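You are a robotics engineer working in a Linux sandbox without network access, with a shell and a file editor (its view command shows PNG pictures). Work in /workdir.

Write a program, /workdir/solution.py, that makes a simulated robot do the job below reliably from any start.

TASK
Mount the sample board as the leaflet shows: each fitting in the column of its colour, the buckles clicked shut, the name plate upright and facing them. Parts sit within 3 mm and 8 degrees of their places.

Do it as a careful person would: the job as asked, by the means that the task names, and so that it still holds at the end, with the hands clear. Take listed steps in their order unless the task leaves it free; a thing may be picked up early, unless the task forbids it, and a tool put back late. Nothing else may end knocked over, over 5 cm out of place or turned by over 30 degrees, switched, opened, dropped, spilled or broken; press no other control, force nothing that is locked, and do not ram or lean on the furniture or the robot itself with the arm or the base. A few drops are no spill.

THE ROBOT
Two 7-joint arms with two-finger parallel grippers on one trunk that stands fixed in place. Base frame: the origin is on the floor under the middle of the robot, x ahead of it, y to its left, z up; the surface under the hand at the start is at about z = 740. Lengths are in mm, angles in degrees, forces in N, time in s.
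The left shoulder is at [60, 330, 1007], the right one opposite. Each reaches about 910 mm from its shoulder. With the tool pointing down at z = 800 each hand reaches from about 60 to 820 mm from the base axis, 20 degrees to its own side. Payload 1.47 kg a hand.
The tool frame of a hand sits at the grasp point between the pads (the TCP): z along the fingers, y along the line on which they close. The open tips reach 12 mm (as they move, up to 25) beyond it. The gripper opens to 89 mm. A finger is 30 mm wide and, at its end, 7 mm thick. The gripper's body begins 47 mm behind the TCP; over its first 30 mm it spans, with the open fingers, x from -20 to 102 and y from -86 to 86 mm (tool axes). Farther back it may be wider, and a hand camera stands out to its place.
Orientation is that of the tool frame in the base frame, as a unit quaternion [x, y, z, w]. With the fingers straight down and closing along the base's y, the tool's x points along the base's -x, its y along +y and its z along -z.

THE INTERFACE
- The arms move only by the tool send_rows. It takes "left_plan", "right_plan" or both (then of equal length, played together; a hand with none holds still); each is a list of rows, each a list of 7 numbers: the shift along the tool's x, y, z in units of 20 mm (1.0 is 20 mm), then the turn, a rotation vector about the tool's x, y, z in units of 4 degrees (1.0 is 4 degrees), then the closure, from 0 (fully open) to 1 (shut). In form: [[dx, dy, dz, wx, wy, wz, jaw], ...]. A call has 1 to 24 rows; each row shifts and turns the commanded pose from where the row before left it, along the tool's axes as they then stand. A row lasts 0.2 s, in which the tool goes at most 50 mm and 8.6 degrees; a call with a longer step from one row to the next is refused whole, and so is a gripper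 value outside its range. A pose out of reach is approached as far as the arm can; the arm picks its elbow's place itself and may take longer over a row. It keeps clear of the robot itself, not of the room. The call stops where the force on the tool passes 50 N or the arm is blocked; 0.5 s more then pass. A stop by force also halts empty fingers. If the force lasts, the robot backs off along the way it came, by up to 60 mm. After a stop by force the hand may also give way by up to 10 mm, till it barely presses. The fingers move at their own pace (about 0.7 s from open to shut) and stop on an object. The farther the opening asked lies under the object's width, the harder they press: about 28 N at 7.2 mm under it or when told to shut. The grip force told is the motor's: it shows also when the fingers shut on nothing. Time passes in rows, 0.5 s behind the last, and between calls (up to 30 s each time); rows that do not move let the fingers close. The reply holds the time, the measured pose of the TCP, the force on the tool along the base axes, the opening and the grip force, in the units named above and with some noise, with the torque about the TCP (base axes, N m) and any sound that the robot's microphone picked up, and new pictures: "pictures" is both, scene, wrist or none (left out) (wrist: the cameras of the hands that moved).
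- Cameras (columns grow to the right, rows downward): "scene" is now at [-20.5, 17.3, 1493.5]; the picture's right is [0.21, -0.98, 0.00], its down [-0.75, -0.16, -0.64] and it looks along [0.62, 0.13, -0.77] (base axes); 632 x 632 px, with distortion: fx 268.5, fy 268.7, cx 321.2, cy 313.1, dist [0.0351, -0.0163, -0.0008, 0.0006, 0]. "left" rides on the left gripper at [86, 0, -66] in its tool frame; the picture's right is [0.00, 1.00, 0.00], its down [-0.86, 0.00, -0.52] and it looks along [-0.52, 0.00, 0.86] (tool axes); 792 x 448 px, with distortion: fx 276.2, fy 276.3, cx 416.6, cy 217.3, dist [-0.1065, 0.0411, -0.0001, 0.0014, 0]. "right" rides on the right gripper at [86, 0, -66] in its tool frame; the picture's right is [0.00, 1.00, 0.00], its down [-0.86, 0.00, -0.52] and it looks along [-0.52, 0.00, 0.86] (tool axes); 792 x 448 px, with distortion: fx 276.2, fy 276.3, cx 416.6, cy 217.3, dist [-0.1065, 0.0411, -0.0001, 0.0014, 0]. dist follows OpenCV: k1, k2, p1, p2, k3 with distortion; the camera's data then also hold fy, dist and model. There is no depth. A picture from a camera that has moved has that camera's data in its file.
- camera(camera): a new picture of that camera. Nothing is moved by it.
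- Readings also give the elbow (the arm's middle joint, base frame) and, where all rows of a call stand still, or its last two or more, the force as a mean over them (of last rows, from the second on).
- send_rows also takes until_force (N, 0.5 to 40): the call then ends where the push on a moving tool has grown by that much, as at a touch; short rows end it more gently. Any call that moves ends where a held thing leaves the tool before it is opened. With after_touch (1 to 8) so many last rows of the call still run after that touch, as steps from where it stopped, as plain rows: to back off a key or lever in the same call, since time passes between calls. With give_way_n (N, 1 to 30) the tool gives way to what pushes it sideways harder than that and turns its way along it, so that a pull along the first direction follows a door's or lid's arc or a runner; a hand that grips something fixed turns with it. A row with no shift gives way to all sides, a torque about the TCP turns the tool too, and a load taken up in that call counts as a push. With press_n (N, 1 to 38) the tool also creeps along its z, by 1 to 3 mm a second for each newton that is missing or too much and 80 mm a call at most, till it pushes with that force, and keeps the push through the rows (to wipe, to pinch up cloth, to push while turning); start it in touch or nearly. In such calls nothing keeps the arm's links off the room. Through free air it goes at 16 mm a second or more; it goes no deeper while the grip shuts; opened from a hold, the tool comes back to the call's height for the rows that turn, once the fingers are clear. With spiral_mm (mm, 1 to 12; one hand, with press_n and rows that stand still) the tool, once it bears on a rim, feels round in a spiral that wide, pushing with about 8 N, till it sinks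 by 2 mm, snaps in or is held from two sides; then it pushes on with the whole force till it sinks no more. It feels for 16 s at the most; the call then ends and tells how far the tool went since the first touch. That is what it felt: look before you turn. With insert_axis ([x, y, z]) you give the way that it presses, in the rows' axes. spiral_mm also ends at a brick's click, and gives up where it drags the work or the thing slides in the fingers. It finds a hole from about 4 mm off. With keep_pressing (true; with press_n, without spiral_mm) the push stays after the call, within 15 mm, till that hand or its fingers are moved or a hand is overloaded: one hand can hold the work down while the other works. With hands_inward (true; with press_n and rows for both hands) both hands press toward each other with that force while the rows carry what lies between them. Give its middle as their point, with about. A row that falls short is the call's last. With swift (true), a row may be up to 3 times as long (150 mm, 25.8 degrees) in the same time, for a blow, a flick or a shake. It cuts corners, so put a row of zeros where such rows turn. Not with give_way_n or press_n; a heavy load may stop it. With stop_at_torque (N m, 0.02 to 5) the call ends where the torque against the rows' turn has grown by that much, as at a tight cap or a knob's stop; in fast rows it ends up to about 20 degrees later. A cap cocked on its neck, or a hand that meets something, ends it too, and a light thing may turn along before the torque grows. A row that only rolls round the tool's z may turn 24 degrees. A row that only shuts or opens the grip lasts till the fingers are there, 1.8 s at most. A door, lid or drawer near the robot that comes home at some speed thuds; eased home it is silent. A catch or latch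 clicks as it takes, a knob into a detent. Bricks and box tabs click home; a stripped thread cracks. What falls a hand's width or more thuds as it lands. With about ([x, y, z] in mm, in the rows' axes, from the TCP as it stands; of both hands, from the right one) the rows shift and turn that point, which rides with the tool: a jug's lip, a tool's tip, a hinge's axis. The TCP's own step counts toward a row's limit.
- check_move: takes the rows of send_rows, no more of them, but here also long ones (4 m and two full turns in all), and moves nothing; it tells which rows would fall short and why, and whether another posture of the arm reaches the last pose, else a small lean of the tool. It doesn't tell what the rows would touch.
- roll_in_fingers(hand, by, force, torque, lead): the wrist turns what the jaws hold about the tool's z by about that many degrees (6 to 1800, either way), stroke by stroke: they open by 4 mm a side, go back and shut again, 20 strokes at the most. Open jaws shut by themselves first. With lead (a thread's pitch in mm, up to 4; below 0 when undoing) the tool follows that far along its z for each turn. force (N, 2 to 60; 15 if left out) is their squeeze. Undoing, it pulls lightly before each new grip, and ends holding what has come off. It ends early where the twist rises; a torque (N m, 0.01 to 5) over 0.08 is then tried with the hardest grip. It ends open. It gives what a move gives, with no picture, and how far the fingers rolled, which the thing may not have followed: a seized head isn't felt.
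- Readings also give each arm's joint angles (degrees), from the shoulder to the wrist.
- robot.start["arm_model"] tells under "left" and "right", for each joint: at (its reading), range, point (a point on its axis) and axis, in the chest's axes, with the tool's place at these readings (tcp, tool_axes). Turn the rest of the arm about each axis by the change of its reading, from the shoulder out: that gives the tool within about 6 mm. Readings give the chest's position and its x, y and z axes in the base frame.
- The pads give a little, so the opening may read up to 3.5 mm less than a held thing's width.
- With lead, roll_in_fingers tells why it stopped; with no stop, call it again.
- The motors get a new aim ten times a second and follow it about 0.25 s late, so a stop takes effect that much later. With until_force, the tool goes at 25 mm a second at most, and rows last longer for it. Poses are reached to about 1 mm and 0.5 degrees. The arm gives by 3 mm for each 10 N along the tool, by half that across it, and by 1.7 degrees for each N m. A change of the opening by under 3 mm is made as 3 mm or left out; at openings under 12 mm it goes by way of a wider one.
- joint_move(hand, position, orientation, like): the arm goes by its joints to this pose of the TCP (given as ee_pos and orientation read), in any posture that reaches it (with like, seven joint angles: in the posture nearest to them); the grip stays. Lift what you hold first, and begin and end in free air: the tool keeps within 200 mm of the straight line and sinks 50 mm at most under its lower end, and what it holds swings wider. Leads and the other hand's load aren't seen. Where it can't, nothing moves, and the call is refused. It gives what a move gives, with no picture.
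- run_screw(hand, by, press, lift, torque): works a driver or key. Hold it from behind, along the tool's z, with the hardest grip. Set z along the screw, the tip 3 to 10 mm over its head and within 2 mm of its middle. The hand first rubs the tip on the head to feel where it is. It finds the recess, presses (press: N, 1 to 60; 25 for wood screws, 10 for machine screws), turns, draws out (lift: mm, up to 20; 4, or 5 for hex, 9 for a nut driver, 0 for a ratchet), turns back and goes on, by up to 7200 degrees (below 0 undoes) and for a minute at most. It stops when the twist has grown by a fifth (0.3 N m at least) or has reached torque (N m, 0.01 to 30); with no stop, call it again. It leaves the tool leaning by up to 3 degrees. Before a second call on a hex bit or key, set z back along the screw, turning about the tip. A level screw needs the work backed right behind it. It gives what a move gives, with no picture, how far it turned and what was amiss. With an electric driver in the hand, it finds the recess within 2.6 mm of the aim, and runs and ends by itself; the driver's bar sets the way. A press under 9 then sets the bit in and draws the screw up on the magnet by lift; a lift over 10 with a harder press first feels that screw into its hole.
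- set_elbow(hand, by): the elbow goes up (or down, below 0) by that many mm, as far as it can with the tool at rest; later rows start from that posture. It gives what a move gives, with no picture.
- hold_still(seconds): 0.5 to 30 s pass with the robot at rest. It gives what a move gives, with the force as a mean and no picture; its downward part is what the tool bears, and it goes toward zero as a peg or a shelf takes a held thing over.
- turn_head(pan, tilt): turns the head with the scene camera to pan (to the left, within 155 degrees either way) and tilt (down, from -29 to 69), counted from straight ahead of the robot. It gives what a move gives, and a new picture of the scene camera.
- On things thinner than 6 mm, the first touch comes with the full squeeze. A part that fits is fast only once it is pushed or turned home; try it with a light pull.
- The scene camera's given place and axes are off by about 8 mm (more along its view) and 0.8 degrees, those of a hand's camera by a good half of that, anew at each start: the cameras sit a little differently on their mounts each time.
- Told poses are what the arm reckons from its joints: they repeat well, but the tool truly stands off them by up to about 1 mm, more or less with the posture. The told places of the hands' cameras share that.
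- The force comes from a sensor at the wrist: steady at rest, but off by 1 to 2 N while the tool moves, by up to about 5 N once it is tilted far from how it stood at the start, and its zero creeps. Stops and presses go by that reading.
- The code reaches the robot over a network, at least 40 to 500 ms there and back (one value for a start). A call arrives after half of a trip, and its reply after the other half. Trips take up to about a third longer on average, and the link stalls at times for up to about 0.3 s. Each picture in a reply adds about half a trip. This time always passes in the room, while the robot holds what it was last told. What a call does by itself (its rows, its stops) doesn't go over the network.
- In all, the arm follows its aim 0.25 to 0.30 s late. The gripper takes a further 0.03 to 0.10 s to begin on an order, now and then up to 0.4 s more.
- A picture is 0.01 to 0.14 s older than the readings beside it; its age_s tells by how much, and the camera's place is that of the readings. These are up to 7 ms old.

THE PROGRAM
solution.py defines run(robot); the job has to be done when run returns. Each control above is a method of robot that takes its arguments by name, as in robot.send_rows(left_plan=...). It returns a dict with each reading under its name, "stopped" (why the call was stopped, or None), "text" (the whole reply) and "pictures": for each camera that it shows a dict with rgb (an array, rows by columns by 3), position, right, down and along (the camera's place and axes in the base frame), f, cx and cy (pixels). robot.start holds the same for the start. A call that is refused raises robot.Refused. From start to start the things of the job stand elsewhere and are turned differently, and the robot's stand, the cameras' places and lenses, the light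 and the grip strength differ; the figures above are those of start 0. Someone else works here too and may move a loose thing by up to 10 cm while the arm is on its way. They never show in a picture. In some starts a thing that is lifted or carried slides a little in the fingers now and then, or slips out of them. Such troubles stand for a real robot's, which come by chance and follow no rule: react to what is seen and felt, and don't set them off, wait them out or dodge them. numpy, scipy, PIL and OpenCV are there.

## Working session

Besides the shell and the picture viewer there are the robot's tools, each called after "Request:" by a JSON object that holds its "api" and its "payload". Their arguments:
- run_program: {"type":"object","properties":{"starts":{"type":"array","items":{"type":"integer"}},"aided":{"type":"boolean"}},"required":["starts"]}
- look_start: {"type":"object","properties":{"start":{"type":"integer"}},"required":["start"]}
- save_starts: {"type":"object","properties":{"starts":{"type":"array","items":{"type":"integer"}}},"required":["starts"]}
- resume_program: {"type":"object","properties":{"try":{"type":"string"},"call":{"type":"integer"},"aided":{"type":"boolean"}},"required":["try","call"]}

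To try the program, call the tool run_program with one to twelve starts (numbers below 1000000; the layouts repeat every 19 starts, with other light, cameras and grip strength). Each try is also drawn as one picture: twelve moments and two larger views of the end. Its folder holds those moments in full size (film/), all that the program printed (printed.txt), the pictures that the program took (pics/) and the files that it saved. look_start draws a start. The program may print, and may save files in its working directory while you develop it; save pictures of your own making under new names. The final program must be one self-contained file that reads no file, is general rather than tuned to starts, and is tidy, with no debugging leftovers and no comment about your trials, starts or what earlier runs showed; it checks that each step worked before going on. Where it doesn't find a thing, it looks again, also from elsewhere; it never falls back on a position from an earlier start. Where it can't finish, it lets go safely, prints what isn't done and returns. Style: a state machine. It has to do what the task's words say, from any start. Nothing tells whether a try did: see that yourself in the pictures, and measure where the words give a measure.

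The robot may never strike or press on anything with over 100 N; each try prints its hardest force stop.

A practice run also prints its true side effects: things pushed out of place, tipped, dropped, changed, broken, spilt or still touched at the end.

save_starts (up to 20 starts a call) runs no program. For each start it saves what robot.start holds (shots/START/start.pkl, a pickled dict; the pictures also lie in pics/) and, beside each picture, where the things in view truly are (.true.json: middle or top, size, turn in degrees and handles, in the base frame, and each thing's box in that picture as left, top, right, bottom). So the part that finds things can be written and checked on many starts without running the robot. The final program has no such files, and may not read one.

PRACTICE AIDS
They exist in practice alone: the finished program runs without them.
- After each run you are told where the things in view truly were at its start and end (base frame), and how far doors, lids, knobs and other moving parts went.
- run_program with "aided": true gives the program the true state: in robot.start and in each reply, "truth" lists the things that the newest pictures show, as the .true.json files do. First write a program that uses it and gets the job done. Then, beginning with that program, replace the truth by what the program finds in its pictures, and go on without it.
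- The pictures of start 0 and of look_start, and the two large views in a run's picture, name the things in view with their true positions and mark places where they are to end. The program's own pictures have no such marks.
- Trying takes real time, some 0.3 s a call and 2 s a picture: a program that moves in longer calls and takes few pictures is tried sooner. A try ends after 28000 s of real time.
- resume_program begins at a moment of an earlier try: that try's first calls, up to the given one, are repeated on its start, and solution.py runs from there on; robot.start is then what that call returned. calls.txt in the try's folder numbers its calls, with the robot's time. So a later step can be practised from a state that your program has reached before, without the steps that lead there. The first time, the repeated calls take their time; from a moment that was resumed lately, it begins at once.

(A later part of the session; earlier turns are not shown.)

```bash
cd /workdir && cat src/d_hand.py src/e_world.py
```

```text
# ---------------------------------------------------------------- the hands

DOWN = np.diag([-1.0, 1.0, -1.0, 1.0])
WRIST_BEHIND, WRIST_ASIDE, ARM_LENGTH = 246.8, 76.0, 645.0
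CARRY_Z = 845.0
RESTING_PLACE = np.array([310.0, 400.0, 950.0])


def split_turn(pose):
    """A tool's orientation as a yaw and a lean (a rotation vector) off straight down."""
    turn = Rotation.from_matrix((pose @ DOWN)[:3, :3])
    _, _, z, w = turn.as_quat()
    yaw = np.degrees(2 * np.arctan2(z, w))
    return yaw, (Rotation.from_euler('z', -yaw, degrees=True) * turn).as_rotvec(degrees=True)


class Hand:
    """One arm with its gripper and camera. Its poses are the told ones shifted by offset,
    which puts the table at TABLE_Z and makes both arms agree."""

    def __init__(self, robot, name, readings):
        self.robot, self.name, self.readings = robot, name, readings
        self.side = 1 if name == 'left' else -1
        self.model = robot.start['arm_model'][name]
        self.chest = np.array(robot.start['chest position'], float)
        self.offset = np.zeros(3)
        self.jaw = 0.0
        self.aim = self.tool
        self.camera = inv(self.tool) @ told_pose(robot.start['pictures'][name])
        self.load = None
        self.parked = False
        self.heard = ''

    @property
    def tool(self):
        pose = np.eye(4)
        pose[:3, :3] = Rotation.from_quat(self.readings[self.name + '_orientation']).as_matrix()
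        pose[:3, 3] = self.readings[self.name + '_ee_pos']
        return shifted(pose, self.offset)

    @property
    def opening(self):
        return self.readings[self.name + '_width']

    @property
    def force(self):
        return np.array(self.readings[self.name + '_contact_force'])

    @property
    def shoulder(self):
        return self.chest + self.model['point'][0] + self.offset

    def azimuth(self, point):
        return np.degrees(np.arctan2(point[1] - self.shoulder[1], point[0] - self.shoulder[0]))

    def winding(self, pose):
        """How far the last joint stands from its end, about."""
        return (self.side * (split_turn(pose)[0] - self.azimuth(pose[:3, 3])) + 7) % 360 - 7

    def downward(self, point, winding):
        return frame(*point, self.azimuth(point) + self.side * winding) @ DOWN

    def spare_reach(self, pose):
        offset = pose[:3, 3] - WRIST_BEHIND * pose[:3, 2] - self.shoulder
        along = offset @ pose[:3, 2]
        return ARM_LENGTH - np.hypot(norm(offset - along * pose[:3, 2]) - WRIST_ASIDE, along)

    def reaches(self, pose):
        lean = norm(split_turn(pose)[1])
        return (self.spare_reach(pose) >= 0 and 6 + lean / 3 <= self.winding(pose) <= 340 - lean / 3
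                and norm((pose[:3, 3] - WRIST_BEHIND * pose[:3, 2] - self.shoulder)[:2]) > 195
                and self.side * pose[1, 3] > -240
                and norm(pose[:2, 3] - RESTING_PLACE[:2] * (1, -self.side)) > 230)

    def within_reach(self, pose):
        """The pose, drawn toward the shoulder as far as it has to be."""
        inward = (self.shoulder - pose[:3, 3]) * (1, 1, 0)
        for _ in range(200):
            if self.spare_reach(pose) >= 0:
                break
            pose = shifted(pose, 2 * inward / norm(inward))
        return pose

    def line(self, start, goal, step=40.0, turn=8.0):
        """Poses on the straight way, which turn the wrist the way that it can."""
        yaws = [self.azimuth(p[:3, 3]) + self.side * self.winding(p) for p in (start, goal)]
        leans = [split_turn(p)[1] for p in (start, goal)]
        count = int(np.ceil(max(norm(goal[:3, 3] - start[:3, 3]) / step, 1e-3,
                                (abs(yaws[1] - yaws[0]) + norm(leans[1] - leans[0])) / turn)))
        return [frame(*(start[:3, 3] + t * (goal[:3, 3] - start[:3, 3])), np.interp(t, (0, 1), yaws))
                @ from_twist(np.r_[0, 0, 0, leans[0] + t * (leans[1] - leans[0])]) @ DOWN
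                for t in np.arange(1, count + 1) / count]

    def through(self, start, waypoints, step=40.0):
        return [pose for a, b in zip([start] + waypoints, waypoints) for pose in self.line(a, b, step)]

    def take(self, reply):
        self.readings.update({key: value for key, value in reply.items() if key != 'pictures'})
        self.heard += str(reply.get('heard', ''))
        return reply

    def follow(self, poses, **options):
        """Sends the poses as rows. Returns why the robot stopped, or None."""
        self.parked = False
        for first in range(0, len(poses), 24):
            stations = [self.aim] + poses[first:first + 24]
            rows = [(to_twist(inv(a) @ b) / np.repeat((20, 4), 3)).tolist() + [float(self.jaw)]
                    for a, b in zip(stations, stations[1:])]
            reply = self.take(self.robot.send_rows(**{self.name + '_plan': rows}, **options))
            if reply['stopped']:
                self.aim = self.nearest_station(stations)
                return reply['stopped']
            self.aim = stations[-1]
        return None

    def nearest_station(self, stations):
        """The pose on the way through the stations that the tool got to."""
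        tool, best = self.tool, []
        for a, b in zip(stations, stations[1:]):
            scale = np.repeat((1, 3), 3)
            step, done = difference(b, a), difference(tool, a) * scale
            part = np.clip(done @ (step * scale) / (norm(step * scale) ** 2 + 1e-9), 0, 1)
            best.append((norm(done - part * step * scale), nudged(a, part * step)))
        off, pose = min(best, key=lambda entry: entry[0])
        return pose if off < 3 else tool

    def go(self, *waypoints):
        """Moves through free air; true if the tool got there."""
        poses = [self.aim] + self.through(self.aim, list(waypoints))
        if self.follow(poses[1:]):
            passed = np.argmin([norm(difference(pose, self.tool)) for pose in poses])
            self.follow(self.line(self.aim, poses[max(0, passed - 1)]))
            return False
        for _ in range(3):
            miss = difference(self.aim, self.tool)
            if norm(miss[:3]) < 2.5 and norm(miss[3:]) < 1.5:
                return True
            self.follow([self.aim])
        self.swing(self.tool)
        return False

    def feel(self, shift, force, step):
        """Moves straight till the push grows by force; true if something stopped it."""
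        count = int(np.ceil(norm(shift) / step)) or 1
        poses = [shifted(self.aim, np.array(shift) * (i + 1) / count) for i in range(count)]
        return self.follow(poses, until_force=force) is not None

    def set_opening(self, width):
        self.jaw = float(np.clip(1 - width / JAW_SPAN, 0, 1))
        self.follow([self.aim])

    def view_of(self, picture):
        return View(picture, self.tool @ self.camera, self.tool, self.opening)

    def correct(self, shift):
        self.offset = self.offset + shift
        self.aim = shifted(self.aim, shift)

    def look(self):
        """A picture with the arm at rest."""
        rows = [[0.0] * 6 + [self.jaw]]
        reply = self.take(self.robot.send_rows(**{self.name + '_plan': rows}, pictures='wrist'))
        return self.view_of(reply['pictures'][self.name])

    def kinematics(self, joints):
        """The tool's pose at these joint angles, and its twist for a degree of each joint."""
        pose, pivots, axes = frame(*self.chest + self.offset), [], []
        for point, axis, angle in zip(np.array(self.model['point']), np.array(self.model['axis']),
                                      np.asarray(joints) - self.model['at']):
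            pivots.append(apply(pose, point))
            axes.append(pose[:3, :3] @ axis)
            turn = from_twist(np.r_[0, 0, 0, axis / norm(axis) * angle])
            pose = pose @ shifted(turn, point - apply(turn, point))
        end = frame(*self.model['tcp'])
        end[:3, :3] = np.array(self.model['tool_axes']).T
        tool = pose @ end
        return tool, np.c_[np.radians(np.cross(axes, tool[:3, 3] - pivots)), axes].T

    def posture(self, pose):
        """The joint angles for a pose, with the elbow upright over the line to the tool."""
        joints = np.array([-self.side * self.azimuth(pose[:3, 3]), 10, 0, 110, 0, 60,
                           self.winding(pose) - 178])
        for _ in range(30):
            tool, slopes = self.kinematics(joints)
            slopes[:, 2] = 0
            step = np.linalg.lstsq(slopes, difference(pose, tool), rcond=1e-4)[0]
            joints += step * min(1, 20 / (norm(step) + 1e-9))
            if norm(step) < 0.02:
                break
        return joints

    def arc(self, start, goal):
        """The poses that a swing passes."""
        a, b = self.posture(start), self.posture(goal)
        count = int(max(np.abs(b - a) / (3, 4, 4, 5, 8, 8, 15))) + 2
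        return [self.kinematics(joints)[0] for joints in np.linspace(a, b, count)]

    def swing(self, goal):
        """Goes to a pose by the joints; true if the tool got there."""
        self.parked = False
        try:
            reply = self.take(self.robot.joint_move(
                hand=self.name, position=(goal[:3, 3] - self.offset).tolist(),
                orientation=Rotation.from_matrix(goal[:3, :3]).as_quat().tolist(),
                like=self.posture(goal).tolist()))
        except self.robot.Refused:
            note('REFUSED')
            return self.follow(self.line(self.aim, goal)) is None
        self.aim = self.tool if reply['stopped'] else goal
        return not reply['stopped']

    def resting_pose(self):
        return self.downward(RESTING_PLACE * (1, self.side, 1), 20)


# ---------------------------------------------------------------- what is known of the table

LEAFLET_HALF_WIDTH, LEAFLET_HEIGHT, LEAFLET_LEAN = 215.0, 270.0, 0.52
ROUND = ('barrel lock', 'cord end')
LOOKS_LOWER = {'barrel lock': 1.0, 'cord end': 0.2, 'name plate': 0.3}  # for their rounded edges
CELL = 5.0
CELLS = np.dstack(np.meshgrid(np.arange(100, 1150, CELL), np.arange(-950, 950, CELL), [TABLE_Z],
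                              indexing='ij')).reshape(210, 380, 3)


class Grip:
    """A way to hold a part: the tool's pose in the part's frame."""

    def __init__(self, yaw, pitch, centre, width, tip_height, cost, rolls):
        turn = frame(yaw=yaw, pitch=pitch) @ DOWN
        low_side = np.sign(-turn[2, 0])
        tip = tip_depth(width - 1)
        over_centre = turn[:3, :3] @ (low_side * min(15, abs(pitch) / 2), 0, tip)
        lowest = turn[:3, :3] @ (low_side * 15, 0, tip)
        self.pose = shifted(turn, (centre[0] - over_centre[0], centre[1] - over_centre[1],
                                   tip_height - lowest[2]))
        self.width, self.pitch, self.cost = width, pitch, cost + abs(pitch) * 1.5
        self.rolls = rolls

    def settled(self, held):
        """A part's pose in the tool frame once the pads have centred and squared it."""
        planned = inv(self.pose)
        if not self.rolls:
            turn = to_twist(inv(held) @ planned)[5]
            held = held @ frame(yaw=turn)
        return shifted(held, (0, planned[1, 3] - held[1, 3], 0))


def grips_for(kind, shape):
    depth, width, _ = shape.high - shape.low
    along, across = (90, 270), (0, 180)
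    every = range(0, 360, 15)
    ways = {'name plate': [(along, (0, y), depth, 14, abs(y) / 5) for y in (0, -20, 20)],
            'barrel lock': [((yaw,), (0, 0), 16, 10, 3 * abs(np.sin(np.radians(yaw)))) for yaw in every],
            'cord end': [(every, (0, 0), 15.7, 1.8, 0)],
            'strap ring': [(across, (-4, 0), width, 1.5, 0), (along, (0, 0), depth, 1.5, 1)],
            'strap slider': [(across, (0, 0), width, 1.5, 1), (along, (0, 0), depth, 1.5, 0)],
            'buckle housing': [(across, (-3, 0), width, 2, 0), (along, (0, 0), depth, 2, 2)],
            'buckle prong': [(across, (-25.5, 0), width - 2, 2, 0)]}[kind]
    grips = [Grip(yaw, pitch, centre, size, tip, cost, kind in ROUND)
             for yaws, centre, size, tip, cost in ways for yaw in yaws
             for pitch in (0, -10, 10, -20, 20, -32, 32, -45, 45)]
    return [grip for grip in grips if apply(grip.pose, BODY_CORNERS)[:, 2].min() > 8]


def surface_points(outline, heights, spacing=4.0):
    """Points on and within the convex hull of an outline, at each of the heights."""
    hull = cv2.convexHull(np.float32(outline))
    corners = hull[:, 0].astype(float)
    points = [row[:2] for row in edge_samples(corners, 0, 1, 0, spacing)] + list(corners)
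    (x0, y0), (x1, y1) = corners.min(0), corners.max(0)
    points += [(x, y) for x in np.arange(x0 + 3, x1, 6) for y in np.arange(y0 + 3, y1, 6)
               if cv2.pointPolygonTest(hull, (float(x), float(y)), False) > 0]
    return np.array([(*point, z) for point in points for z in heights])


class Part:
    def __init__(self, kind, colour):
        self.kind, self.colour = kind, colour
        self.name = kind if kind == 'name plate' else f'{colour} {kind}'
        self.shape = SHAPES[kind](COLUMNS[colour][0])
        self.place = place_on_board(kind, colour)
        self.grips = grips_for(kind, self.shape)
        self.cloud = surface_points(self.shape.points[:, :2], (self.shape.high[2], 1))
        self.turns = {'cord end': range(0, 360, 15), 'barrel lock': (0, 180),
                      'strap slider': (0, 180)}.get(kind, (0,))
        self.yaws = {'cord end': (0,), 'barrel lock': range(0, 180, 30), 'name plate': range(0, 180, 10),
                     'strap slider': range(0, 180, 12)}.get(kind, range(0, 360, 12))
        self.pose = self.last_seen = None
        self.trust = 0.0
        self.facing = 0.0
        self.mounted = False

    def locate(self, pose, trust):
        self.pose, self.trust, self.last_seen = pose, trust, pose[:3, 3]

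    def lose(self):
        self.pose, self.trust, self.facing = None, 0.0, 0.0

    @property
    def front_known(self):
        return self.facing > 0.2 or self.kind not in ('name plate', 'barrel lock')

    @property
    def middle(self):
        return apply(self.pose, self.shape.middle)


def resolution(view, point):
    """Pixels to the millimetre at a point."""
    return view.focal[0] / norm(np.asarray(point) - view.pose[:3, 3], axis=-1)


def colour_share(view, part, pose):
    """How much of the part's top shows in its colour, or None if it is not all in view."""
    points = apply(pose, part.shape.points)
    box = box_around(view, points, 2)
    if not view.lookup(~view.hand_mask(3), points, False).all():
        return None
    top = paint(view, part.shape, pose, box, 1)[..., 0] > 0.5
    return crop(view.classes[part.colour], box)[top].mean() if top.any() else None


def ripple(view, pose, side, z):
    """How unevenly bright a band along one face of the plate is."""
    y, z = np.meshgrid(np.arange(-44, 44.1, 0.5), z + np.arange(-3, 3.1, 0.5))
    pixels = view.project(apply(pose, np.dstack([np.full_like(y, 5 * side), y, z])))
    light = cv2.remap(view.rgb[..., :2].sum(2), pixels.astype(np.float32), None, cv2.INTER_LINEAR)
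< truncated lines 331-342 >
...   marks = ripple(view, pose, side, LETTERING_Z)
    note('ripple', marks, area)
    if 0.02 < marks < 0.06:
        return pose, 0.0
    return (pose @ frame(yaw=180) if (marks > 0.04) == (side > 0) else pose), 1.0


def read_lock(view, part, pose):
    """The lock's pose with its cross hole along x, and how plainly the view shows that."""
    sight = view.pose[:3, 3] - apply(pose, (0, 0, LOCK_HOLE_Z))
    toward = np.degrees(np.arctan2(sight[1], sight[0]))
    upright = frame(*pose[:3, 3], toward)
    angles = np.arange(-66, 66.1, 1.5)
    a, z = np.meshgrid(np.radians(angles), LOCK_HOLE_Z + np.array([-6, -5, -1, 0, 1, 4, 4.5]))
    skin = apply(upright, np.dstack([8 * np.cos(a), 8 * np.sin(a), z]))
    slant = norm(sight[:2]) / norm(sight)
    plain = slant * resolution(view, pose[:3, 3])
    if slant < 0.35 or plain < 0.4:
        return pose, 0.0
    light = cv2.remap(view.rgb.max(2), view.project(skin).astype(np.float32), None, cv2.INTER_LINEAR)
    dark = gaussian_filter1d(1 - light[2:5].mean(0) / (light[[0, 1, 5, 6]].mean(0) + 1), 4)
    peak = np.argmax(dark)
    if dark[peak] < 0.15:
        return frame(*pose[:3, 3], toward + 90), 0.05 * plain
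    weight = np.maximum(dark - dark[peak] / 2, 0) * (np.abs(angles - angles[peak]) < 35)
    aside = np.average(angles, weights=weight)
    return frame(*pose[:3, 3], toward + aside), min(plain, 0.6) * (1.0 if abs(aside) < 40 else 0.3)


class World:
    """The board, the parts and whatever else stands on the table."""

    def __init__(self):
        self.board = None
        self.parts = [Part('name plate', 'orange')]
        self.parts += [Part(kind, colour) for kind in list(SHAPES)[1:] for colour in COLUMNS]
        self.held = None
        self.mat = np.zeros(CELLS.shape[:2], bool)
        self.seen = np.zeros(CELLS.shape[:2], bool)
        self.sharp = np.zeros(CELLS.shape[:2], bool)
        self.leaflet = None
        self.tall = self.clutter = np.zeros((0, 3))
        self.board_points = np.vstack(
            [surface_points(outline, (height,)) for outline, _, height in holder_outlines()]
            + [np.array(edge_samples(rectangle(*np.outer(BOARD_HALF, (-1, 1)).ravel()), 0, 1, 0, 4))[:, :3]])

    @property
    def tall_things(self):
        return np.vstack([self.tall, self.clutter])

    def on_board(self, point, margin=0.0):
        return np.all(np.abs(apply(inv(self.board), point)[..., :2]) < BOARD_HALF + margin, -1)

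    def level(self, point):
        return TABLE_Z + BOARD_THICKNESS * self.on_board(point)

    def target(self, part):
        return self.board @ part.place

    def misplacement(self, part):
        """How far (mm, degrees) a part is from its place."""
        if part.pose is None:
            return np.inf, np.inf
        miss = inv(self.target(part)) @ part.pose
        turn = min(abs(wrap(heading(miss) - turn)) for turn in part.turns)
        return norm(miss[:3, 3]), turn * (part.kind != 'cord end')

    def cover_of_parts(self, view, parts, grow):
        return view.cover([apply(p.pose, p.shape.points) for p in parts if p.pose is not None], grow)

    def markings(self, view):
        """The mask of all on the board that is not its plain field."""
        def body(outline, z0, z1):
            return apply(self.board, [(x, y, z) for x, y in outline for z in (z0, z1)])

        bodies = [body(outline, 0, height) for outline, _, height in holder_outlines()]
        bodies += [body(label_outline(colour), 0, 0) for colour in COLUMNS]
        inner, outer = (rectangle(*np.outer(half, (-1, 1)).ravel()) for half in (FIELD_HALF, BOARD_HALF))
        for i in range(4):
            for t in np.arange(0, 1, 0.1):
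                ends = [line[i - 1] + u * (line[i] - line[i - 1]) for line in (inner, outer) for u in (t, t + 0.1)]
                bodies.append(np.vstack([body(ends, 0, 0), body(ends[2:], -BOARD_THICKNESS, 0)
                                         if self.faces_camera(view, outer[i - 1], outer[i]) else body(ends, 0, 0)]))
        return view.cover(bodies, 3) | self.cover_of_parts(view, [p for p in self.parts if p.mounted], 4)

    def faces_camera(self, view, a, b):
        eye = apply(inv(self.board), view.pose[:3, 3])[:2]
        return (eye - a) @ np.array([b[1] - a[1], a[0] - b[0]]) > 0

    def map_table(self, view):
        free = ~view.hand_mask(8)
        shown = view.lookup(free, CELLS, False) & (resolution(view, CELLS) > 0.3)
        shown &= (CELLS - view.pose[:3, 3]) @ view.pose[:3, 2] > 0.5 * norm(CELLS - view.pose[:3, 3], axis=-1)
        mat = cv2.morphologyEx(view.classes['mat'].astype(np.uint8), cv2.MORPH_OPEN, np.ones((3, 3), np.uint8))
        self.mat |= shown & (view.lookup(mat, CELLS) > 0)
        self.seen |= shown
        self.sharp |= shown & (resolution(view, CELLS) > 0.75)

    def table_top(self):
        """The mask of the table's cells."""
        _, labels, stats, _ = cv2.connectedComponentsWithStats(
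            cv2.morphologyEx(self.mat.astype(np.uint8), cv2.MORPH_OPEN, np.ones((5, 5), np.uint8)))
        top = np.zeros(self.mat.shape, np.uint8)
        if len(stats) > 1:
            biggest = (labels == 1 + np.argmax(stats[1:, 4])).astype(np.uint8)
            cv2.fillConvexPoly(top, cv2.convexHull(cv2.findNonZero(biggest)), 1)
        return top > 0

    def find_leaflet(self):
        """Finds the leaflet's lower edge: a straight end of the mat, with mat on both sides."""
        state = np.where(self.mat, -1.0, 1.0) * self.seen * ~self.on_board(CELLS, 3)
        half = int(LEAFLET_HALF_WIDTH / CELL)
        kernel = np.zeros((9, 2 * half + 13), np.float32)
        kernel[:4, 6:-6], kernel[5:, 6:-6] = -1, 1
        kernel[5:, :5] = kernel[5:, -5:] = -4
        best = (0.0, None)
        for yaw in np.arange(-40, 40.1, 1.0):
            x, y = np.meshgrid(np.arange(100, 450, CELL), np.arange(-600, 600, CELL), indexing='ij')
            axes = self.board @ frame(yaw=yaw)
            spots = apply(axes, np.dstack([x, y, 0 * x]))
            cells = ((spots[..., 1::-1] - CELLS[0, 0, 1::-1]) / CELL).astype(np.float32)
            fit = cv2.filter2D(cv2.remap(state.astype(np.float32), cells, None, cv2.INTER_LINEAR), -1,
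                               kernel / np.abs(kernel).sum(), borderType=cv2.BORDER_CONSTANT)
            index = np.unravel_index(np.argmax(fit), fit.shape)
            if fit[index] > best[0]:
                best = (fit[index], frame(*spots[index][:2], TABLE_Z, heading(axes)))
        if best[0] > 0.5:
            self.leaflet = best[1]
            y, z = np.meshgrid(np.linspace(-1, 1, 55) * LEAFLET_HALF_WIDTH, np.arange(0, LEAFLET_HEIGHT + 1, 9))
            front = np.c_[z.ravel() * LEAFLET_LEAN, y.ravel(), z.ravel()]
            ends = front[np.abs(front[:, 1]) == LEAFLET_HALF_WIDTH]
            back = ends * (-1, 1, 1) + (2 * LEAFLET_HEIGHT * LEAFLET_LEAN, 0, 0)
            self.tall = apply(self.leaflet, np.vstack([front, back]))
        return best[0]

    def find_clutter(self):
        """Marks what else stands on the table, and the walls that may stand around it."""
        top = self.table_top()
        odd = ~grown(~top, 2) & self.seen & ~self.mat & ~self.on_board(CELLS, 15)
        for part in self.parts:
            if part.pose is not None:
                odd &= norm(CELLS[..., :2] - part.middle[:2], axis=-1) > norm(part.shape.high[:2]) + 10
        if self.leaflet is not None:
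            local = apply(inv(self.leaflet), CELLS)
            odd &= (local[..., 0] < -10) | (np.abs(local[..., 1]) > LEAFLET_HALF_WIDTH + 60)
        odd = cv2.morphologyEx(odd.astype(np.uint8), cv2.MORPH_OPEN, np.ones((7, 7), np.uint8)) > 0
        sides = CELLS[..., 0] > CELLS[top][:, 0].min() + 50
        outside, inside = grown(top, 9) & ~grown(top, 8), grown(~top, 6) & ~grown(~top, 5)
        self.clutter = np.vstack([CELLS[odd | outside & sides][::3] + (0, 0, 100)]
                                 + [CELLS[inside & sides][::3] + (0, 0, z) for z in (250, 350)])

    def obstacles(self, without):
        """Points on the board and on the parts, but for one."""
        return np.vstack([apply(self.board, self.board_points)]
                         + [apply(p.pose, p.cloud) for p in self.parts
                            if p.pose is not None and p is not without])

    def refine(self, view, part, pose, rounds=4, board=None):
        """Fits a part that lies about at pose; returns the pose and the fit's score."""
        backdrop = [(HOLDERS, self.board if board is None else board)] * int(self.on_board(pose[:3, 3], 30))
        freedoms = ON_A_LEVEL[:2] if part.kind in ROUND else ON_A_LEVEL
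        sag = LOOKS_LOWER.get(part.kind, 0.6)
        pose, score = fit_shape(view, part.shape, raised(pose, -sag), freedoms, backdrop, rounds)
        return raised(pose, sag), score

    def sight_board(self, view, hidden):
        """The board's pose as this view has it, or None. Follows the board if it has slid."""
        hidden = hidden | view.hand_mask(6) | self.cover_of_parts(view, self.parts, 4)
        board, share = fit_board(view, self.board, hidden, (6, 4, 2.5, 1.5), (1.0, 0.15))
        if share < 0.55:
            yaws = heading(self.board) + np.arange(-20, 21, 2)
            rough, _ = spot_board(view, self.board[2, 3], self.board[:2, 3], 110, yaws, 0.7)
            board, share = fit_board(view, rough, hidden, (10, 7, 4, 2.5, 1.5), (3.0, 0.4))
        note('board', difference(board, self.board), share)
        if share < 0.4:
            return None
        level = frame(*board[:2, 3], self.board[2, 3], heading(board))
        slid = difference(level, self.board)
        if norm(slid[:2]) > 1.8 or abs(slid[5]) > 0.4:
            for part in self.parts:
                if part.pose is not None and self.on_board(part.pose[:3, 3]):
                    part.pose = level @ inv(self.board) @ part.pose
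            self.board = level
        return board

    def record(self, view, part, pose, trust):
        """Notes where a part lies, and which way it faces as far as that shows."""
        if part.pose is None or norm(part.pose[:3, 3] - pose[:3, 3]) > 4 or (
                part.kind == 'name plate' and abs(wrap(2 * (heading(pose) - heading(part.pose)))) > 10):
            part.facing = 0.0
        if part.kind in ('name plate', 'barrel lock'):
            turned, plain = read_plate(view, pose) if part.kind == 'name plate' else read_lock(view, part, pose)
            if plain >= part.facing:
                pose, part.facing = turned, plain
            elif part.kind == 'barrel lock':
                pose = frame(*pose[:3, 3], heading(part.pose))
            elif abs(wrap(heading(pose) - heading(part.pose))) > 90:
                pose = pose @ frame(yaw=180)
        part.locate(pose, trust)

    def track(self, view, part):
        """Looks for a part where it was; true if it is there."""
        pose, score = self.refine(view, part, part.pose, 6)
        share = colour_share(view, part, pose)
        if score < 0.85 - 0.35 * self.on_board(pose[:3, 3]) or (share or 0) < 0.5 or norm(difference(pose, part.pose)[:3]) > 6:
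            return False
        self.record(view, part, pose, resolution(view, pose[:3, 3]))
        return True

    def revisit(self, view, part):
        """Takes in a view that is aimed at one part."""
        there = self.track(view, part)
        if not there:
            part.lose()
        self.observe(view, part if there else None)

    def observe(self, view, sure=None):
        """Brings the loose parts' poses up to date from a view, but for the one that is sure."""
        loose = [p for p in self.parts if not p.mounted and p is not self.held and p is not sure]
        for part in loose:
            if part.pose is not None and resolution(view, part.middle) > 0.6:
                share = colour_share(view, part, part.pose)
                if share is not None and share < 0.1 and not self.hidden(view, part):
                    part.lose()
        ignore = self.markings(view) | self.cover_of_parts(view, [sure] if sure else [], 3)
        for blob in find_blobs(view, ignore):
            spot = view.at_height(blob.centre, TABLE_Z + 12)[0]
            parts = [p for p in loose if p.colour == blob.colour]
            if parts and resolution(view, spot) > 0.55:
                self.explain(blob, parts, spot)

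    def hidden(self, view, part):
        """Whether the leaflet or the plate may stand between the camera and a part."""
        bodies = [self.tall] if len(self.tall) else []
        bodies += [apply(p.pose, p.shape.points) for p in self.parts[:1] if p.pose is not None and p is not part]
        return view.lookup(view.cover(bodies, 2), [part.middle], False)[0]

    def explain(self, blob, parts, spot):
        view = blob.view
        sharpness = resolution(view, spot)
        here = [p for p in parts if p.pose is not None
                and norm(view.project(p.middle) - blob.centre) < 10 * sharpness]
        for part in here:
            if part.trust > 0.9 * sharpness and blob.match(part.shape, part.pose, 2)[0] > 0.93:
                return self.record(view, part, part.pose, part.trust)
        trials = identify(blob, [(p.shape, np.eye(4), p.yaws) for p in parts], self.level(spot))
        scores = []
        for i in np.argsort([-score for score, _ in trials])[:2]:
            score, pose = trials[i]
            if score > 0.7 and score > max(trial[0] for trial in trials) - 0.06:
                pose, _ = self.refine(view, parts[i], pose, 3)
                scores.append((blob.match(parts[i].shape, pose, 1)[0], parts[i], pose))
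        scores.sort(key=lambda entry: -entry[0])
        if not scores or scores[0][0] < 0.88:
            return None
        score, part, pose = scores[0]
        lead = score - scores[1][0] if len(scores) > 1 else 0.06
        trust = sharpness * np.clip(lead / 0.03, 0.3, 1) * np.clip((score - 0.86) / 0.08, 0.3, 1)
        if trust > max([p.trust for p in here if p is not part] + [0.8 * part.trust]):
            for other in here:
                if other is not part:
                    other.lose()
            self.record(view, part, pose, trust)
        return None


def clearance(tool, opening, points, load=None):
    """The least distance from the gripper and its load (points in the tool frame) to those
    points that are higher than its tips."""
    points = points[norm(points[:, :2] - tool[:2, 3], axis=1) < 330]
    tips = apply(tool, [(x, 0, tip_depth(opening)) for x in (-15, 15)])[:, 2].min()
    local = apply(inv(tool), points[points[:, 2] > tips - 0.5])
    local = local[(np.abs(local[:, 0] - 25) < 120) & (np.abs(local[:, 1]) < 120)]
    if not len(local):
        return 30.0
    boxes = finger_boxes(opening) + BODY_BOXES
    if load is not None:
        boxes.append(np.c_[load.min(0), load.max(0)].ravel())
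    boxes = np.array(boxes)[:, None]
    gaps = np.maximum(np.maximum(boxes[..., ::2] - local, local - boxes[..., 1::2]), 0)
    return min(30.0, np.sqrt((gaps ** 2).sum(-1).min()))
```

```bash
cd /workdir && cat src/f_plan.py; cat src/z_debug.py; cat build.py; cat dev/ed.py dev/lg.py dev/sumr.sh
```

```text
# ---------------------------------------------------------------- planning

SLIDE_IN = 31.0


class Move:
    """One pick and one putting down of a part."""

    def __init__(self, hand, grip, opening, goal, mounts, cost):
        self.hand, self.grip, self.opening = hand, grip, opening
        self.goal, self.mounts, self.cost = goal, mounts, cost


class Planner:
    def __init__(self, world, hands):
        self.world, self.hands = world, hands

    def room(self, tool, opening, points):
        """The clearance at a tool pose and what its tightness costs."""
        gap = min(clearance(tool, opening, points), clearance(tool, opening, self.world.tall) - 5)
        cost = 0.8 * max(0, 7 - gap) + 0.3 * max(0, 20 - clearance(tool, opening, self.world.tall))
        return gap, cost + 3 * max(0, 8 - clearance(tool, opening, self.world.clutter))

    def pick(self, hand, part, pose, grip, points):
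        """The opening to come down with and the cost, or None if this grip can't be had."""
        tool = pose @ grip.pose
        if not (hand.reaches(tool) and hand.reaches(raised(tool, 25))):
            return None
        options = []
        for play in (6.0, 4.0, 2.5):
            opening = grip.width + 2 * play + 2 * (part.kind == 'buckle prong')
            gap, cost = self.room(tool, opening, points)
            if gap >= 1.0:
                options.append((cost + 0.5 * (6 - play), opening))
            if gap >= 7:
                break
        return min(options, default=None)

    def put(self, hand, part, goal, grip, points, mounts):
        """The cost of putting a part down at goal, or None if it can't be done."""
        tool = goal @ grip.pose
        tools = [tool]
        if mounts and part.kind == 'buckle prong':
            tools.append(goal @ frame(-SLIDE_IN) @ grip.pose)
        if not all(hand.reaches(t) and hand.reaches(raised(t, 25)) for t in tools):
            return None
        gap, cost = self.room(tool, grip.width + 7, points)
        away = 1 + tool[:3, 0] @ self.world.board[:3, 0]
        return cost + away * mounts if gap >= 1.0 else None

    def mounting(self, part, pose, points, shunned, limit=np.inf):
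        """The cheapest move from pose straight to the part's place."""
        best = None
        goals = [self.world.target(part) @ frame(yaw=turn) for turn in part.turns]
        puts = {}
        for grip in sorted(part.grips, key=lambda g: g.cost):
            for hand in self.hands:
                base = grip.cost + shunned.get((hand, grip), 0)
                if base >= limit or (grip.pitch and part.kind == 'buckle prong'):
                    continue
                tool = pose @ grip.pose
                if not hand.reaches(tool):
                    continue
                ways = []
                for goal in goals:
                    key = (hand, grip.width, tuple(np.round((goal @ grip.pose)[:3].ravel(), 2) + 0.0))
                    if key not in puts:
                        puts[key] = self.put(hand, part, goal, grip, points, True)
                    if puts[key] is not None:
                        swing = abs(hand.winding(goal @ grip.pose) - hand.winding(tool))
                        ways.append((base + puts[key] + swing / 200, goal))
                cost, goal = min(ways, key=lambda way: way[0], default=(np.inf, None))
                cost += 0.5 * hand.parked + abs(hand.winding(tool) - hand.winding(hand.aim)) / 400
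                picked = self.pick(hand, part, pose, grip, points) if cost < limit else None
                if picked and cost + picked[0] < limit:
                    limit = cost + picked[0]
                    best = Move(hand, grip, picked[1], goal, True, limit)
        return best

    def free_spots(self, part, points):
        """Poses at which a part can be left for a while, with room for the fingers round it."""
        world = self.world
        local = apply(inv(world.board), CELLS)
        field = (np.abs(local[..., 0] + 50) < 60) & (np.abs(local[..., 1]) < FIELD_HALF[1] - 4)
        mat = world.mat & ~grown(~world.table_top(), 3) & ~world.on_board(CELLS, 12)
        taken = np.zeros(field.shape, bool)
        standing = np.vstack([points[points[:, 2] > world.level(points) + 3], world.tall, world.clutter])
        cells = np.rint((standing[:, :2] - CELLS[0, 0, :2]) / CELL).astype(int)
        cells = cells[np.all((cells >= 0) & (cells < taken.shape), 1)]
        taken[cells[:, 0], cells[:, 1]] = True
        free = (field & ~grown(taken, 1)) | (mat & ~grown(taken, 3))
        spots = []
        for yaw in (0, 90, 180, 270):
            turn = frame(yaw=heading(world.board) + yaw)
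            reach = np.ceil(np.abs(apply(turn, part.shape.points)[:, :2]).max(0) / CELL).astype(int)
            fits = cv2.erode(free.astype(np.uint8), np.ones(2 * reach + 1, np.uint8)) > 0
            for cell in CELLS[::3, ::3][fits[::3, ::3]]:
                spots.append(shifted(turn, (cell[0], cell[1], world.level(cell))))
        return spots

    def nearest_spot(self, hand, part, grip):
        """The nearest free spot at which a hand can leave the part that it holds."""
        points = self.world.obstacles(part)

        def way(spot):
            tool = spot @ grip.pose
            return norm(tool[:2, 3] - hand.aim[:2, 3]) + abs(hand.winding(tool) - hand.winding(hand.aim))

        for spot in sorted(self.free_spots(part, points), key=way)[:400]:
            cost = self.put(hand, part, spot, grip, points, False)
            if cost is not None and cost < 1:
                return spot
        return None

    def relay(self, part, points, shunned, limit):
        """The cheapest move to a spot from which the part can be mounted."""
        picks = []
        for grip in sorted(part.grips, key=lambda g: g.cost):
            for hand in self.hands:
                base = grip.cost + shunned.get((hand, grip), 0) + 8
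                if base < min([limit] + [entry[0] + 4 for entry in picks]):
                    picked = self.pick(hand, part, part.pose, grip, points)
                    if picked:
                        picks.append((base + picked[0], hand, grip, picked[1]))
        picks.sort(key=lambda entry: entry[0])
        if not picks or picks[0][0] >= limit:
            return None
        target = self.world.target(part)
        upright = frame(*target[:2, 3], TABLE_Z + 45) @ DOWN
        mounter = max(self.hands, key=lambda hand: hand.spare_reach(upright))

        def detour(spot):
            over = frame(*spot[:2, 3], TABLE_Z + 45) @ DOWN
            short = sum(max(0, 40 - hand.spare_reach(over)) for hand in (picks[0][1], mounter))
            return (norm(spot[:2, 3] - part.pose[:2, 3]) + norm(spot[:2, 3] - target[:2, 3]) + 10 * short
                    + abs(wrap(heading(spot) - heading(target))) / 3)

        best = None
        for spot in sorted(self.free_spots(part, points), key=detour)[:120:3]:
            for cost, hand, grip, opening in picks[:12]:
                put = self.put(hand, part, spot, grip, points, False) if cost < limit else None
                if put is not None and cost + put < limit:
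                    onward = self.mounting(part, spot, points, {}, limit - cost - put)
                    if onward:
                        limit = cost + put + onward.cost
                        best = Move(hand, grip, opening, spot, False, limit)
                    break
            if best and best.cost < picks[0][0] + 4:
                break
        return best

    def plan(self, part, shunned):
        points = self.world.obstacles(part)
        direct = self.mounting(part, part.pose, points, shunned)
        return self.relay(part, points, shunned, direct.cost if direct else np.inf) or direct

    def route(self, hand, goal):
        """Poses to swing through from the hand's pose to goal, round whatever is tall."""
        start, tall = hand.aim, self.world.tall_things
        opening = JAW_SPAN * (1 - hand.jaw) if hand.load is None else hand.opening
        wanted = min(20, *(clearance(pose, opening, tall, hand.load) - 1 for pose in (start, goal)))
        options = []
        for back in (0, 60, 130, 220):
            limit = max(start[0, 3] - back, goal[0, 3] - back, 330)
            way = [hand.within_reach(hand.downward((limit, *pose[1:3, 3]), np.clip(hand.winding(pose), 10, 340)))
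                   for pose in (start, goal) if pose[0, 3] > limit] + [goal]
            gap = min(clearance(pose, opening, tall, hand.load)
                      for a, b in zip([start] + way, way) for pose in hand.arc(a, b))
            options.append((gap, way))
            if gap >= wanted:
                break
        return max(options, key=lambda option: option[0])[1]

    def viewpoint(self, hand, point, height, windings):
        """A tool pose at about this height with the point well in the camera's view."""
        tall = self.world.tall_things
        inward = apply(self.world.board, (-200, 0, 0))[:2] - point[:2]
        for back in range(0, 300, 30):
            for winding in windings:
                spot = np.array([*(point[:2] + back * inward / (norm(inward) + 1)), height])
                outward = (spot - hand.shoulder) * (1, 1, 0)
                spot += outward / norm(outward) * max(0, 240 - norm(outward))
                spot = hand.within_reach(frame(*spot) @ DOWN)[:3, 3]
                pose = hand.downward(spot, winding)
                if hand.reaches(pose) and clearance(pose, JAW_SPAN, tall) >= 29:
                    return pose
        return None

    def side_views(self, part):
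        """For a part's front and back, the hand and the pose from which its camera faces it best."""
        tall, best = self.world.tall_things, {}
        for hand, turn in itertools.product(self.hands, range(0, 360, 30)):
            pose = frame(*part.pose[:2, 3], CARRY_Z + 15, heading(part.pose) + turn) @ frame(-30) @ DOWN
            pose = hand.within_reach(pose)
            if hand.reaches(pose) and clearance(pose, JAW_SPAN, tall) >= 15:
                sight = apply(inv(part.pose) @ pose, CAMERA_AT)
                worth = abs(sight[0]) / norm(sight[:2]) / norm(sight) * (1 - 0.1 * hand.parked)
                if worth > best.get(sight[0] > 0, (0,))[0]:
                    best[sight[0] > 0] = (worth, hand, pose)
        return [option[1:] for option in sorted(best.values(), key=lambda option: -option[0])]


import pickle, time, traceback
np.set_printoptions(precision=2, suppress=True, linewidth=220)
LOG = {'views': [], 'notes': []}
def note(*a):
    print('   ', *[np.round(to_twist(x), 2) if isinstance(x, np.ndarray) and x.shape == (4, 4) else round(float(x), 3) if isinstance(x, (float, np.floating)) else x for x in a])
class Spy:
    def __init__(s, r): s.r = r; s.start = r.start; s.Refused = r.Refused; s.n = 0; s.truth = None
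    def __getattr__(s, k):
        def call(**kw):
            s.n += 1; rep = getattr(s.r, k)(**kw)
            if rep.get('truth'): s.truth = rep['truth']
            st = rep.get('stopped')
            LOG.setdefault('calls',{})[s.n]=(k,kw,{a:b for a,b in rep.items() if a not in ('pictures','truth','text')})
            if st and 'as much as was asked' not in st: print('    STOP', s.n, k, st[:260])
            if 'fell short' in rep.get('text', '') or 'out of reach' in rep.get('text', ''): print('    SHORT', s.n, rep['text'][:300])
            if rep.get('heard'): print('    SOUND', s.n, rep['heard'])
            return rep
        return call
_look = Hand.look
def _dlook(self):
    v = _look(self); J = JOB
    LOG['views'].append(dict(call=self.robot.n, hand=self.name, state=J.state_name, pose=v.pose, tool=v.tool, opening=v.opening, board=J.world.board,
        part=J.part.name if J.part else None, held=J.held if J.world.held else None, truth=self.robot.truth,
        parts={p.name: (p.pose, p.mounted) for p in J.world.parts}))
    return v
Hand.look = _dlook
def snapshot(J):
    w=J.world
    return dict(board=w.board, leaflet=w.leaflet, tall=w.tall.astype('f'), clutter=w.clutter.astype('f'), maps=[np.packbits(m) for m in (w.mat,w.seen,w.sharp)],
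        parts=[{k:v for k,v in p.__dict__.items() if k not in ('shape','grips','cloud','place','turns','yaws')} for p in w.parts], attempts=[J.attempts[p] for p in w.parts],
        hands=[dict(offset=h.offset,camera=h.camera,jaw=h.jaw,aim=h.aim,parked=h.parked) for h in J.hands],
        start={k:J.robot.start[k] for k in ('arm_model','chest position')})
def restore(J,S):
    w=J.world; w.board,w.leaflet,w.tall,w.clutter=S['board'],S['leaflet'],S['tall'],S['clutter']
    w.mat,w.seen,w.sharp=[np.unpackbits(m)[:w.mat.size].reshape(w.mat.shape)>0 for m in S['maps']]
    for p,d,a in zip(w.parts,S['parts'],S['attempts']): p.__dict__.update(d); J.attempts[p]=a
    for h,d in zip(J.hands,S['hands']): h.__dict__.update(d)
def run(robot):
    global JOB
    robot = Spy(robot)
    if SNAP: robot.start=dict(robot.start,**SNAP['start'],pictures={n:dict(position=(0,0,0),right=(1,0,0),down=(0,1,0),along=(0,0,1)) for n in ('left','right')}); robot.n=SNAP['call']
    J = JOB = Job(robot); state = J.clear_arms; LOG['snaps']={}
    if SNAP: restore(J,SNAP); state=J.choose
    try:
        if SETUP: state=SETUP(J) or state
        while state:
            J.state_name = state.__name__; t0 = time.process_time(); n0 = robot.n
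            if J.state_name=='choose':
                LOG['snaps'][n0]=dict(snapshot(J),call=n0)
            nxt = state(); R = J.hands[0].readings
            h = J.move.hand if J.move else J.hands[0]
            if J.state_name != 'choose':
                print(f"[{n0}-{robot.n}] t={R['time_s']:.0f} cpu={time.process_time()-t0:.1f} {J.state_name} {J.part.name if J.part else ''} {h.name} J={np.round(R[h.name+'_joint angles']).astype(int).tolist()}")
            if J.state_name == 'approach' and J.move:
                m = J.move; note('plan', 'mounts' if m.mounts else f'RELAY {m.goal[:3,3]}', 'cost', m.cost, 'gripyaw', round(split_turn(m.grip.pose)[0]), 'pitch', m.grip.pitch, 'open', m.opening, 'facing', J.part.facing, None if J.part.pose is None else J.part.pose)
            if J.state_name == 'survey':
                note('board', J.world.board, 'leaflet', J.world.leaflet, 'clutter', len(J.world.clutter))
                for hd in J.hands: note(hd.name, hd.camera, hd.offset)
                for p in J.world.parts: note(p.name, None if p.pose is None else np.r_[p.pose[:3, 3], heading(p.pose)], p.trust, p.facing)
                LOG['maps'] = (J.world.mat.copy(), J.world.seen.copy(), J.world.clutter, J.world.tall)
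            if STOP_AT and STOP_AT(J): break
            state = nxt
    except Exception:
        print(traceback.format_exc())
    pickle.dump(LOG, open('log.pkl', 'wb'))
SNAP = SETUP = None
STOP_AT = None
import sys,glob,pickle,base64,zlib,re
fs=sorted(glob.glob('/workdir/src/[a-y]_*.py'))
s=''.join(open(f).read() for f in fs)
if 'final' not in sys.argv:
    s+=open('/workdir/src/z_debug.py').read()
    for a in sys.argv[1:]:
        m=re.fullmatch(r'(\d+)\.?(\d*):(\d+)',a)
        if m:
            S=pickle.load(open(glob.glob(f'/workdir/runs/{int(m[1]):03d}_start'+(m[2] or '*'))[0]+'/log.pkl','rb'))['snaps'][int(m[3])]
            a='import base64,zlib\nSNAP=pickle.loads(zlib.decompress(base64.b64decode(%r)))'%base64.b64encode(zlib.compress(pickle.dumps(S)))
        s+=a+'\n'
else:
    s=''.join(l for l in s.splitlines(True) if not l.lstrip().startswith('note('))
open('/workdir/solution.py','w').write(s); compile(s,'solution.py','exec'); print(len(s.splitlines()),'lines')
def sub(f,a,b):
    f='/workdir/src/'+{'a':'a_shapes','b':'b_vision','c':'c_find','d':'d_hand','e':'e_world','f':'f_plan','g':'g_job','z':'z_debug'}[f]+'.py'
    s=open(f).read(); assert s.count(a)==1,(f,s.count(a),a); open(f,'w').write(s.replace(a,b))
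def between(f,a,b,new):
    f='/workdir/src/'+{'a':'a_shapes','b':'b_vision','c':'c_find','d':'d_hand','e':'e_world','f':'f_plan','g':'g_job','z':'z_debug'}[f]+'.py'
    s=open(f).read(); assert s.count(a)==1,(f,s.count(a),a); i=s.index(a); j=s.index(b,i+1) if b else len(s); open(f,'w').write(s[:i]+new+s[j:])
import sys,glob,json,pickle,time
exec(''.join(open(f).read() for f in sorted(glob.glob('/workdir/src/[a-g]_*.py'))))
np.set_printoptions(precision=2,suppress=True,linewidth=200)
def note(*a): print(*a)
def rundir(n):
    n=str(n); r,_,s=n.partition('.')
    return glob.glob(f'/workdir/runs/{int(r):03d}_start'+(s or '*'))[0]
def loadlog(n):
    L=pickle.load(open(rundir(n)+'/log.pkl','rb'))
    fs=[f[:-4] for f in glob.glob(rundir(n)+'/pics/*.png') if '/000_' not in f and 'scene' not in f]
    fs.sort(key=lambda f:int(f.split('/')[-1].split('_')[0]))
    for e,f in zip(L['views'],fs[max(0,len(fs)-len(L['views'])):]): e['file']=f
    return L
def getview(e):
    b=e['file']
    p=json.load(open(b+'.json')); p['rgb']=cv2.imread(b+'.png')[...,::-1]
    return View(p,e['pose'] if 'pose' in e else e['told']@e['mount'],e['tool'],e['opening'])
W0=World(); PART={p.name:p for p in W0.parts}
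def truth(e,name):
    t=[t for t in e['truth'] or [] if t['name']==name]
    return (t[0]['centre'],t[0].get('yaw'),t[0].get('tilt')) if t else None
def overlay(v,things,c,half=60,z=3,label=''):
    c=np.clip(np.array(c).astype(int),half,v.size-half); box=np.r_[c-half,c+half]
    big=cv2.resize(crop(v.rgb,box),None,fx=z,fy=z,interpolation=cv2.INTER_CUBIC)
    v2=View.__new__(View); v2.__dict__.update(v.__dict__); v2.focal=v.focal*z; v2.centre=(v.centre+.5)*z-.5
    for (S,P),col in zip(things,[(0,255,255),(255,0,0),(0,255,0),(255,255,0)]):
        s=paint(v2,S,P,box*z,1)[...,:3]@np.float32([1,.6,.3]); e=cv2.Laplacian(s,cv2.CV_32F)<-0.2
        big[e]=big[e]*0.45+np.array(col)*0.55
    big=np.ascontiguousarray(np.clip(big,0,255).astype(np.uint8)); cv2.putText(big,label,(2,12),0,0.45,(255,255,0),1)
    return big
def sheet(tiles,cols=4,out='v/a.png'):
    tiles=list(tiles)
    while len(tiles)%cols: tiles.append(tiles[0]*0)
    cv2.imwrite('/workdir/'+out,np.vstack([np.hstack(tiles[i:i+cols]) for i in range(0,len(tiles),cols)])[...,::-1])
#!/bin/bash
# usage: sumr.sh rundir
f=$1/printed.txt
echo "== $1"; grep "STOP\|SHORT\|SOUND\|REFUSED\|search \|RELAY\|slipped\|put_aside\|Traceback\|Error\|mounted\|camera \[" $f | grep -v "SOUND.*snap" | cut -c1-${2:-170}
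echo "pecks: $(grep -c seated $f) approaches: $(grep -c '] t=.* approach' $f) grasps: $(grep -c '] t=.* grasp' $f) slid: $(grep -c 'slid ' $f) snaps: $(grep -c 'SOUND.*snap' $f)"
```

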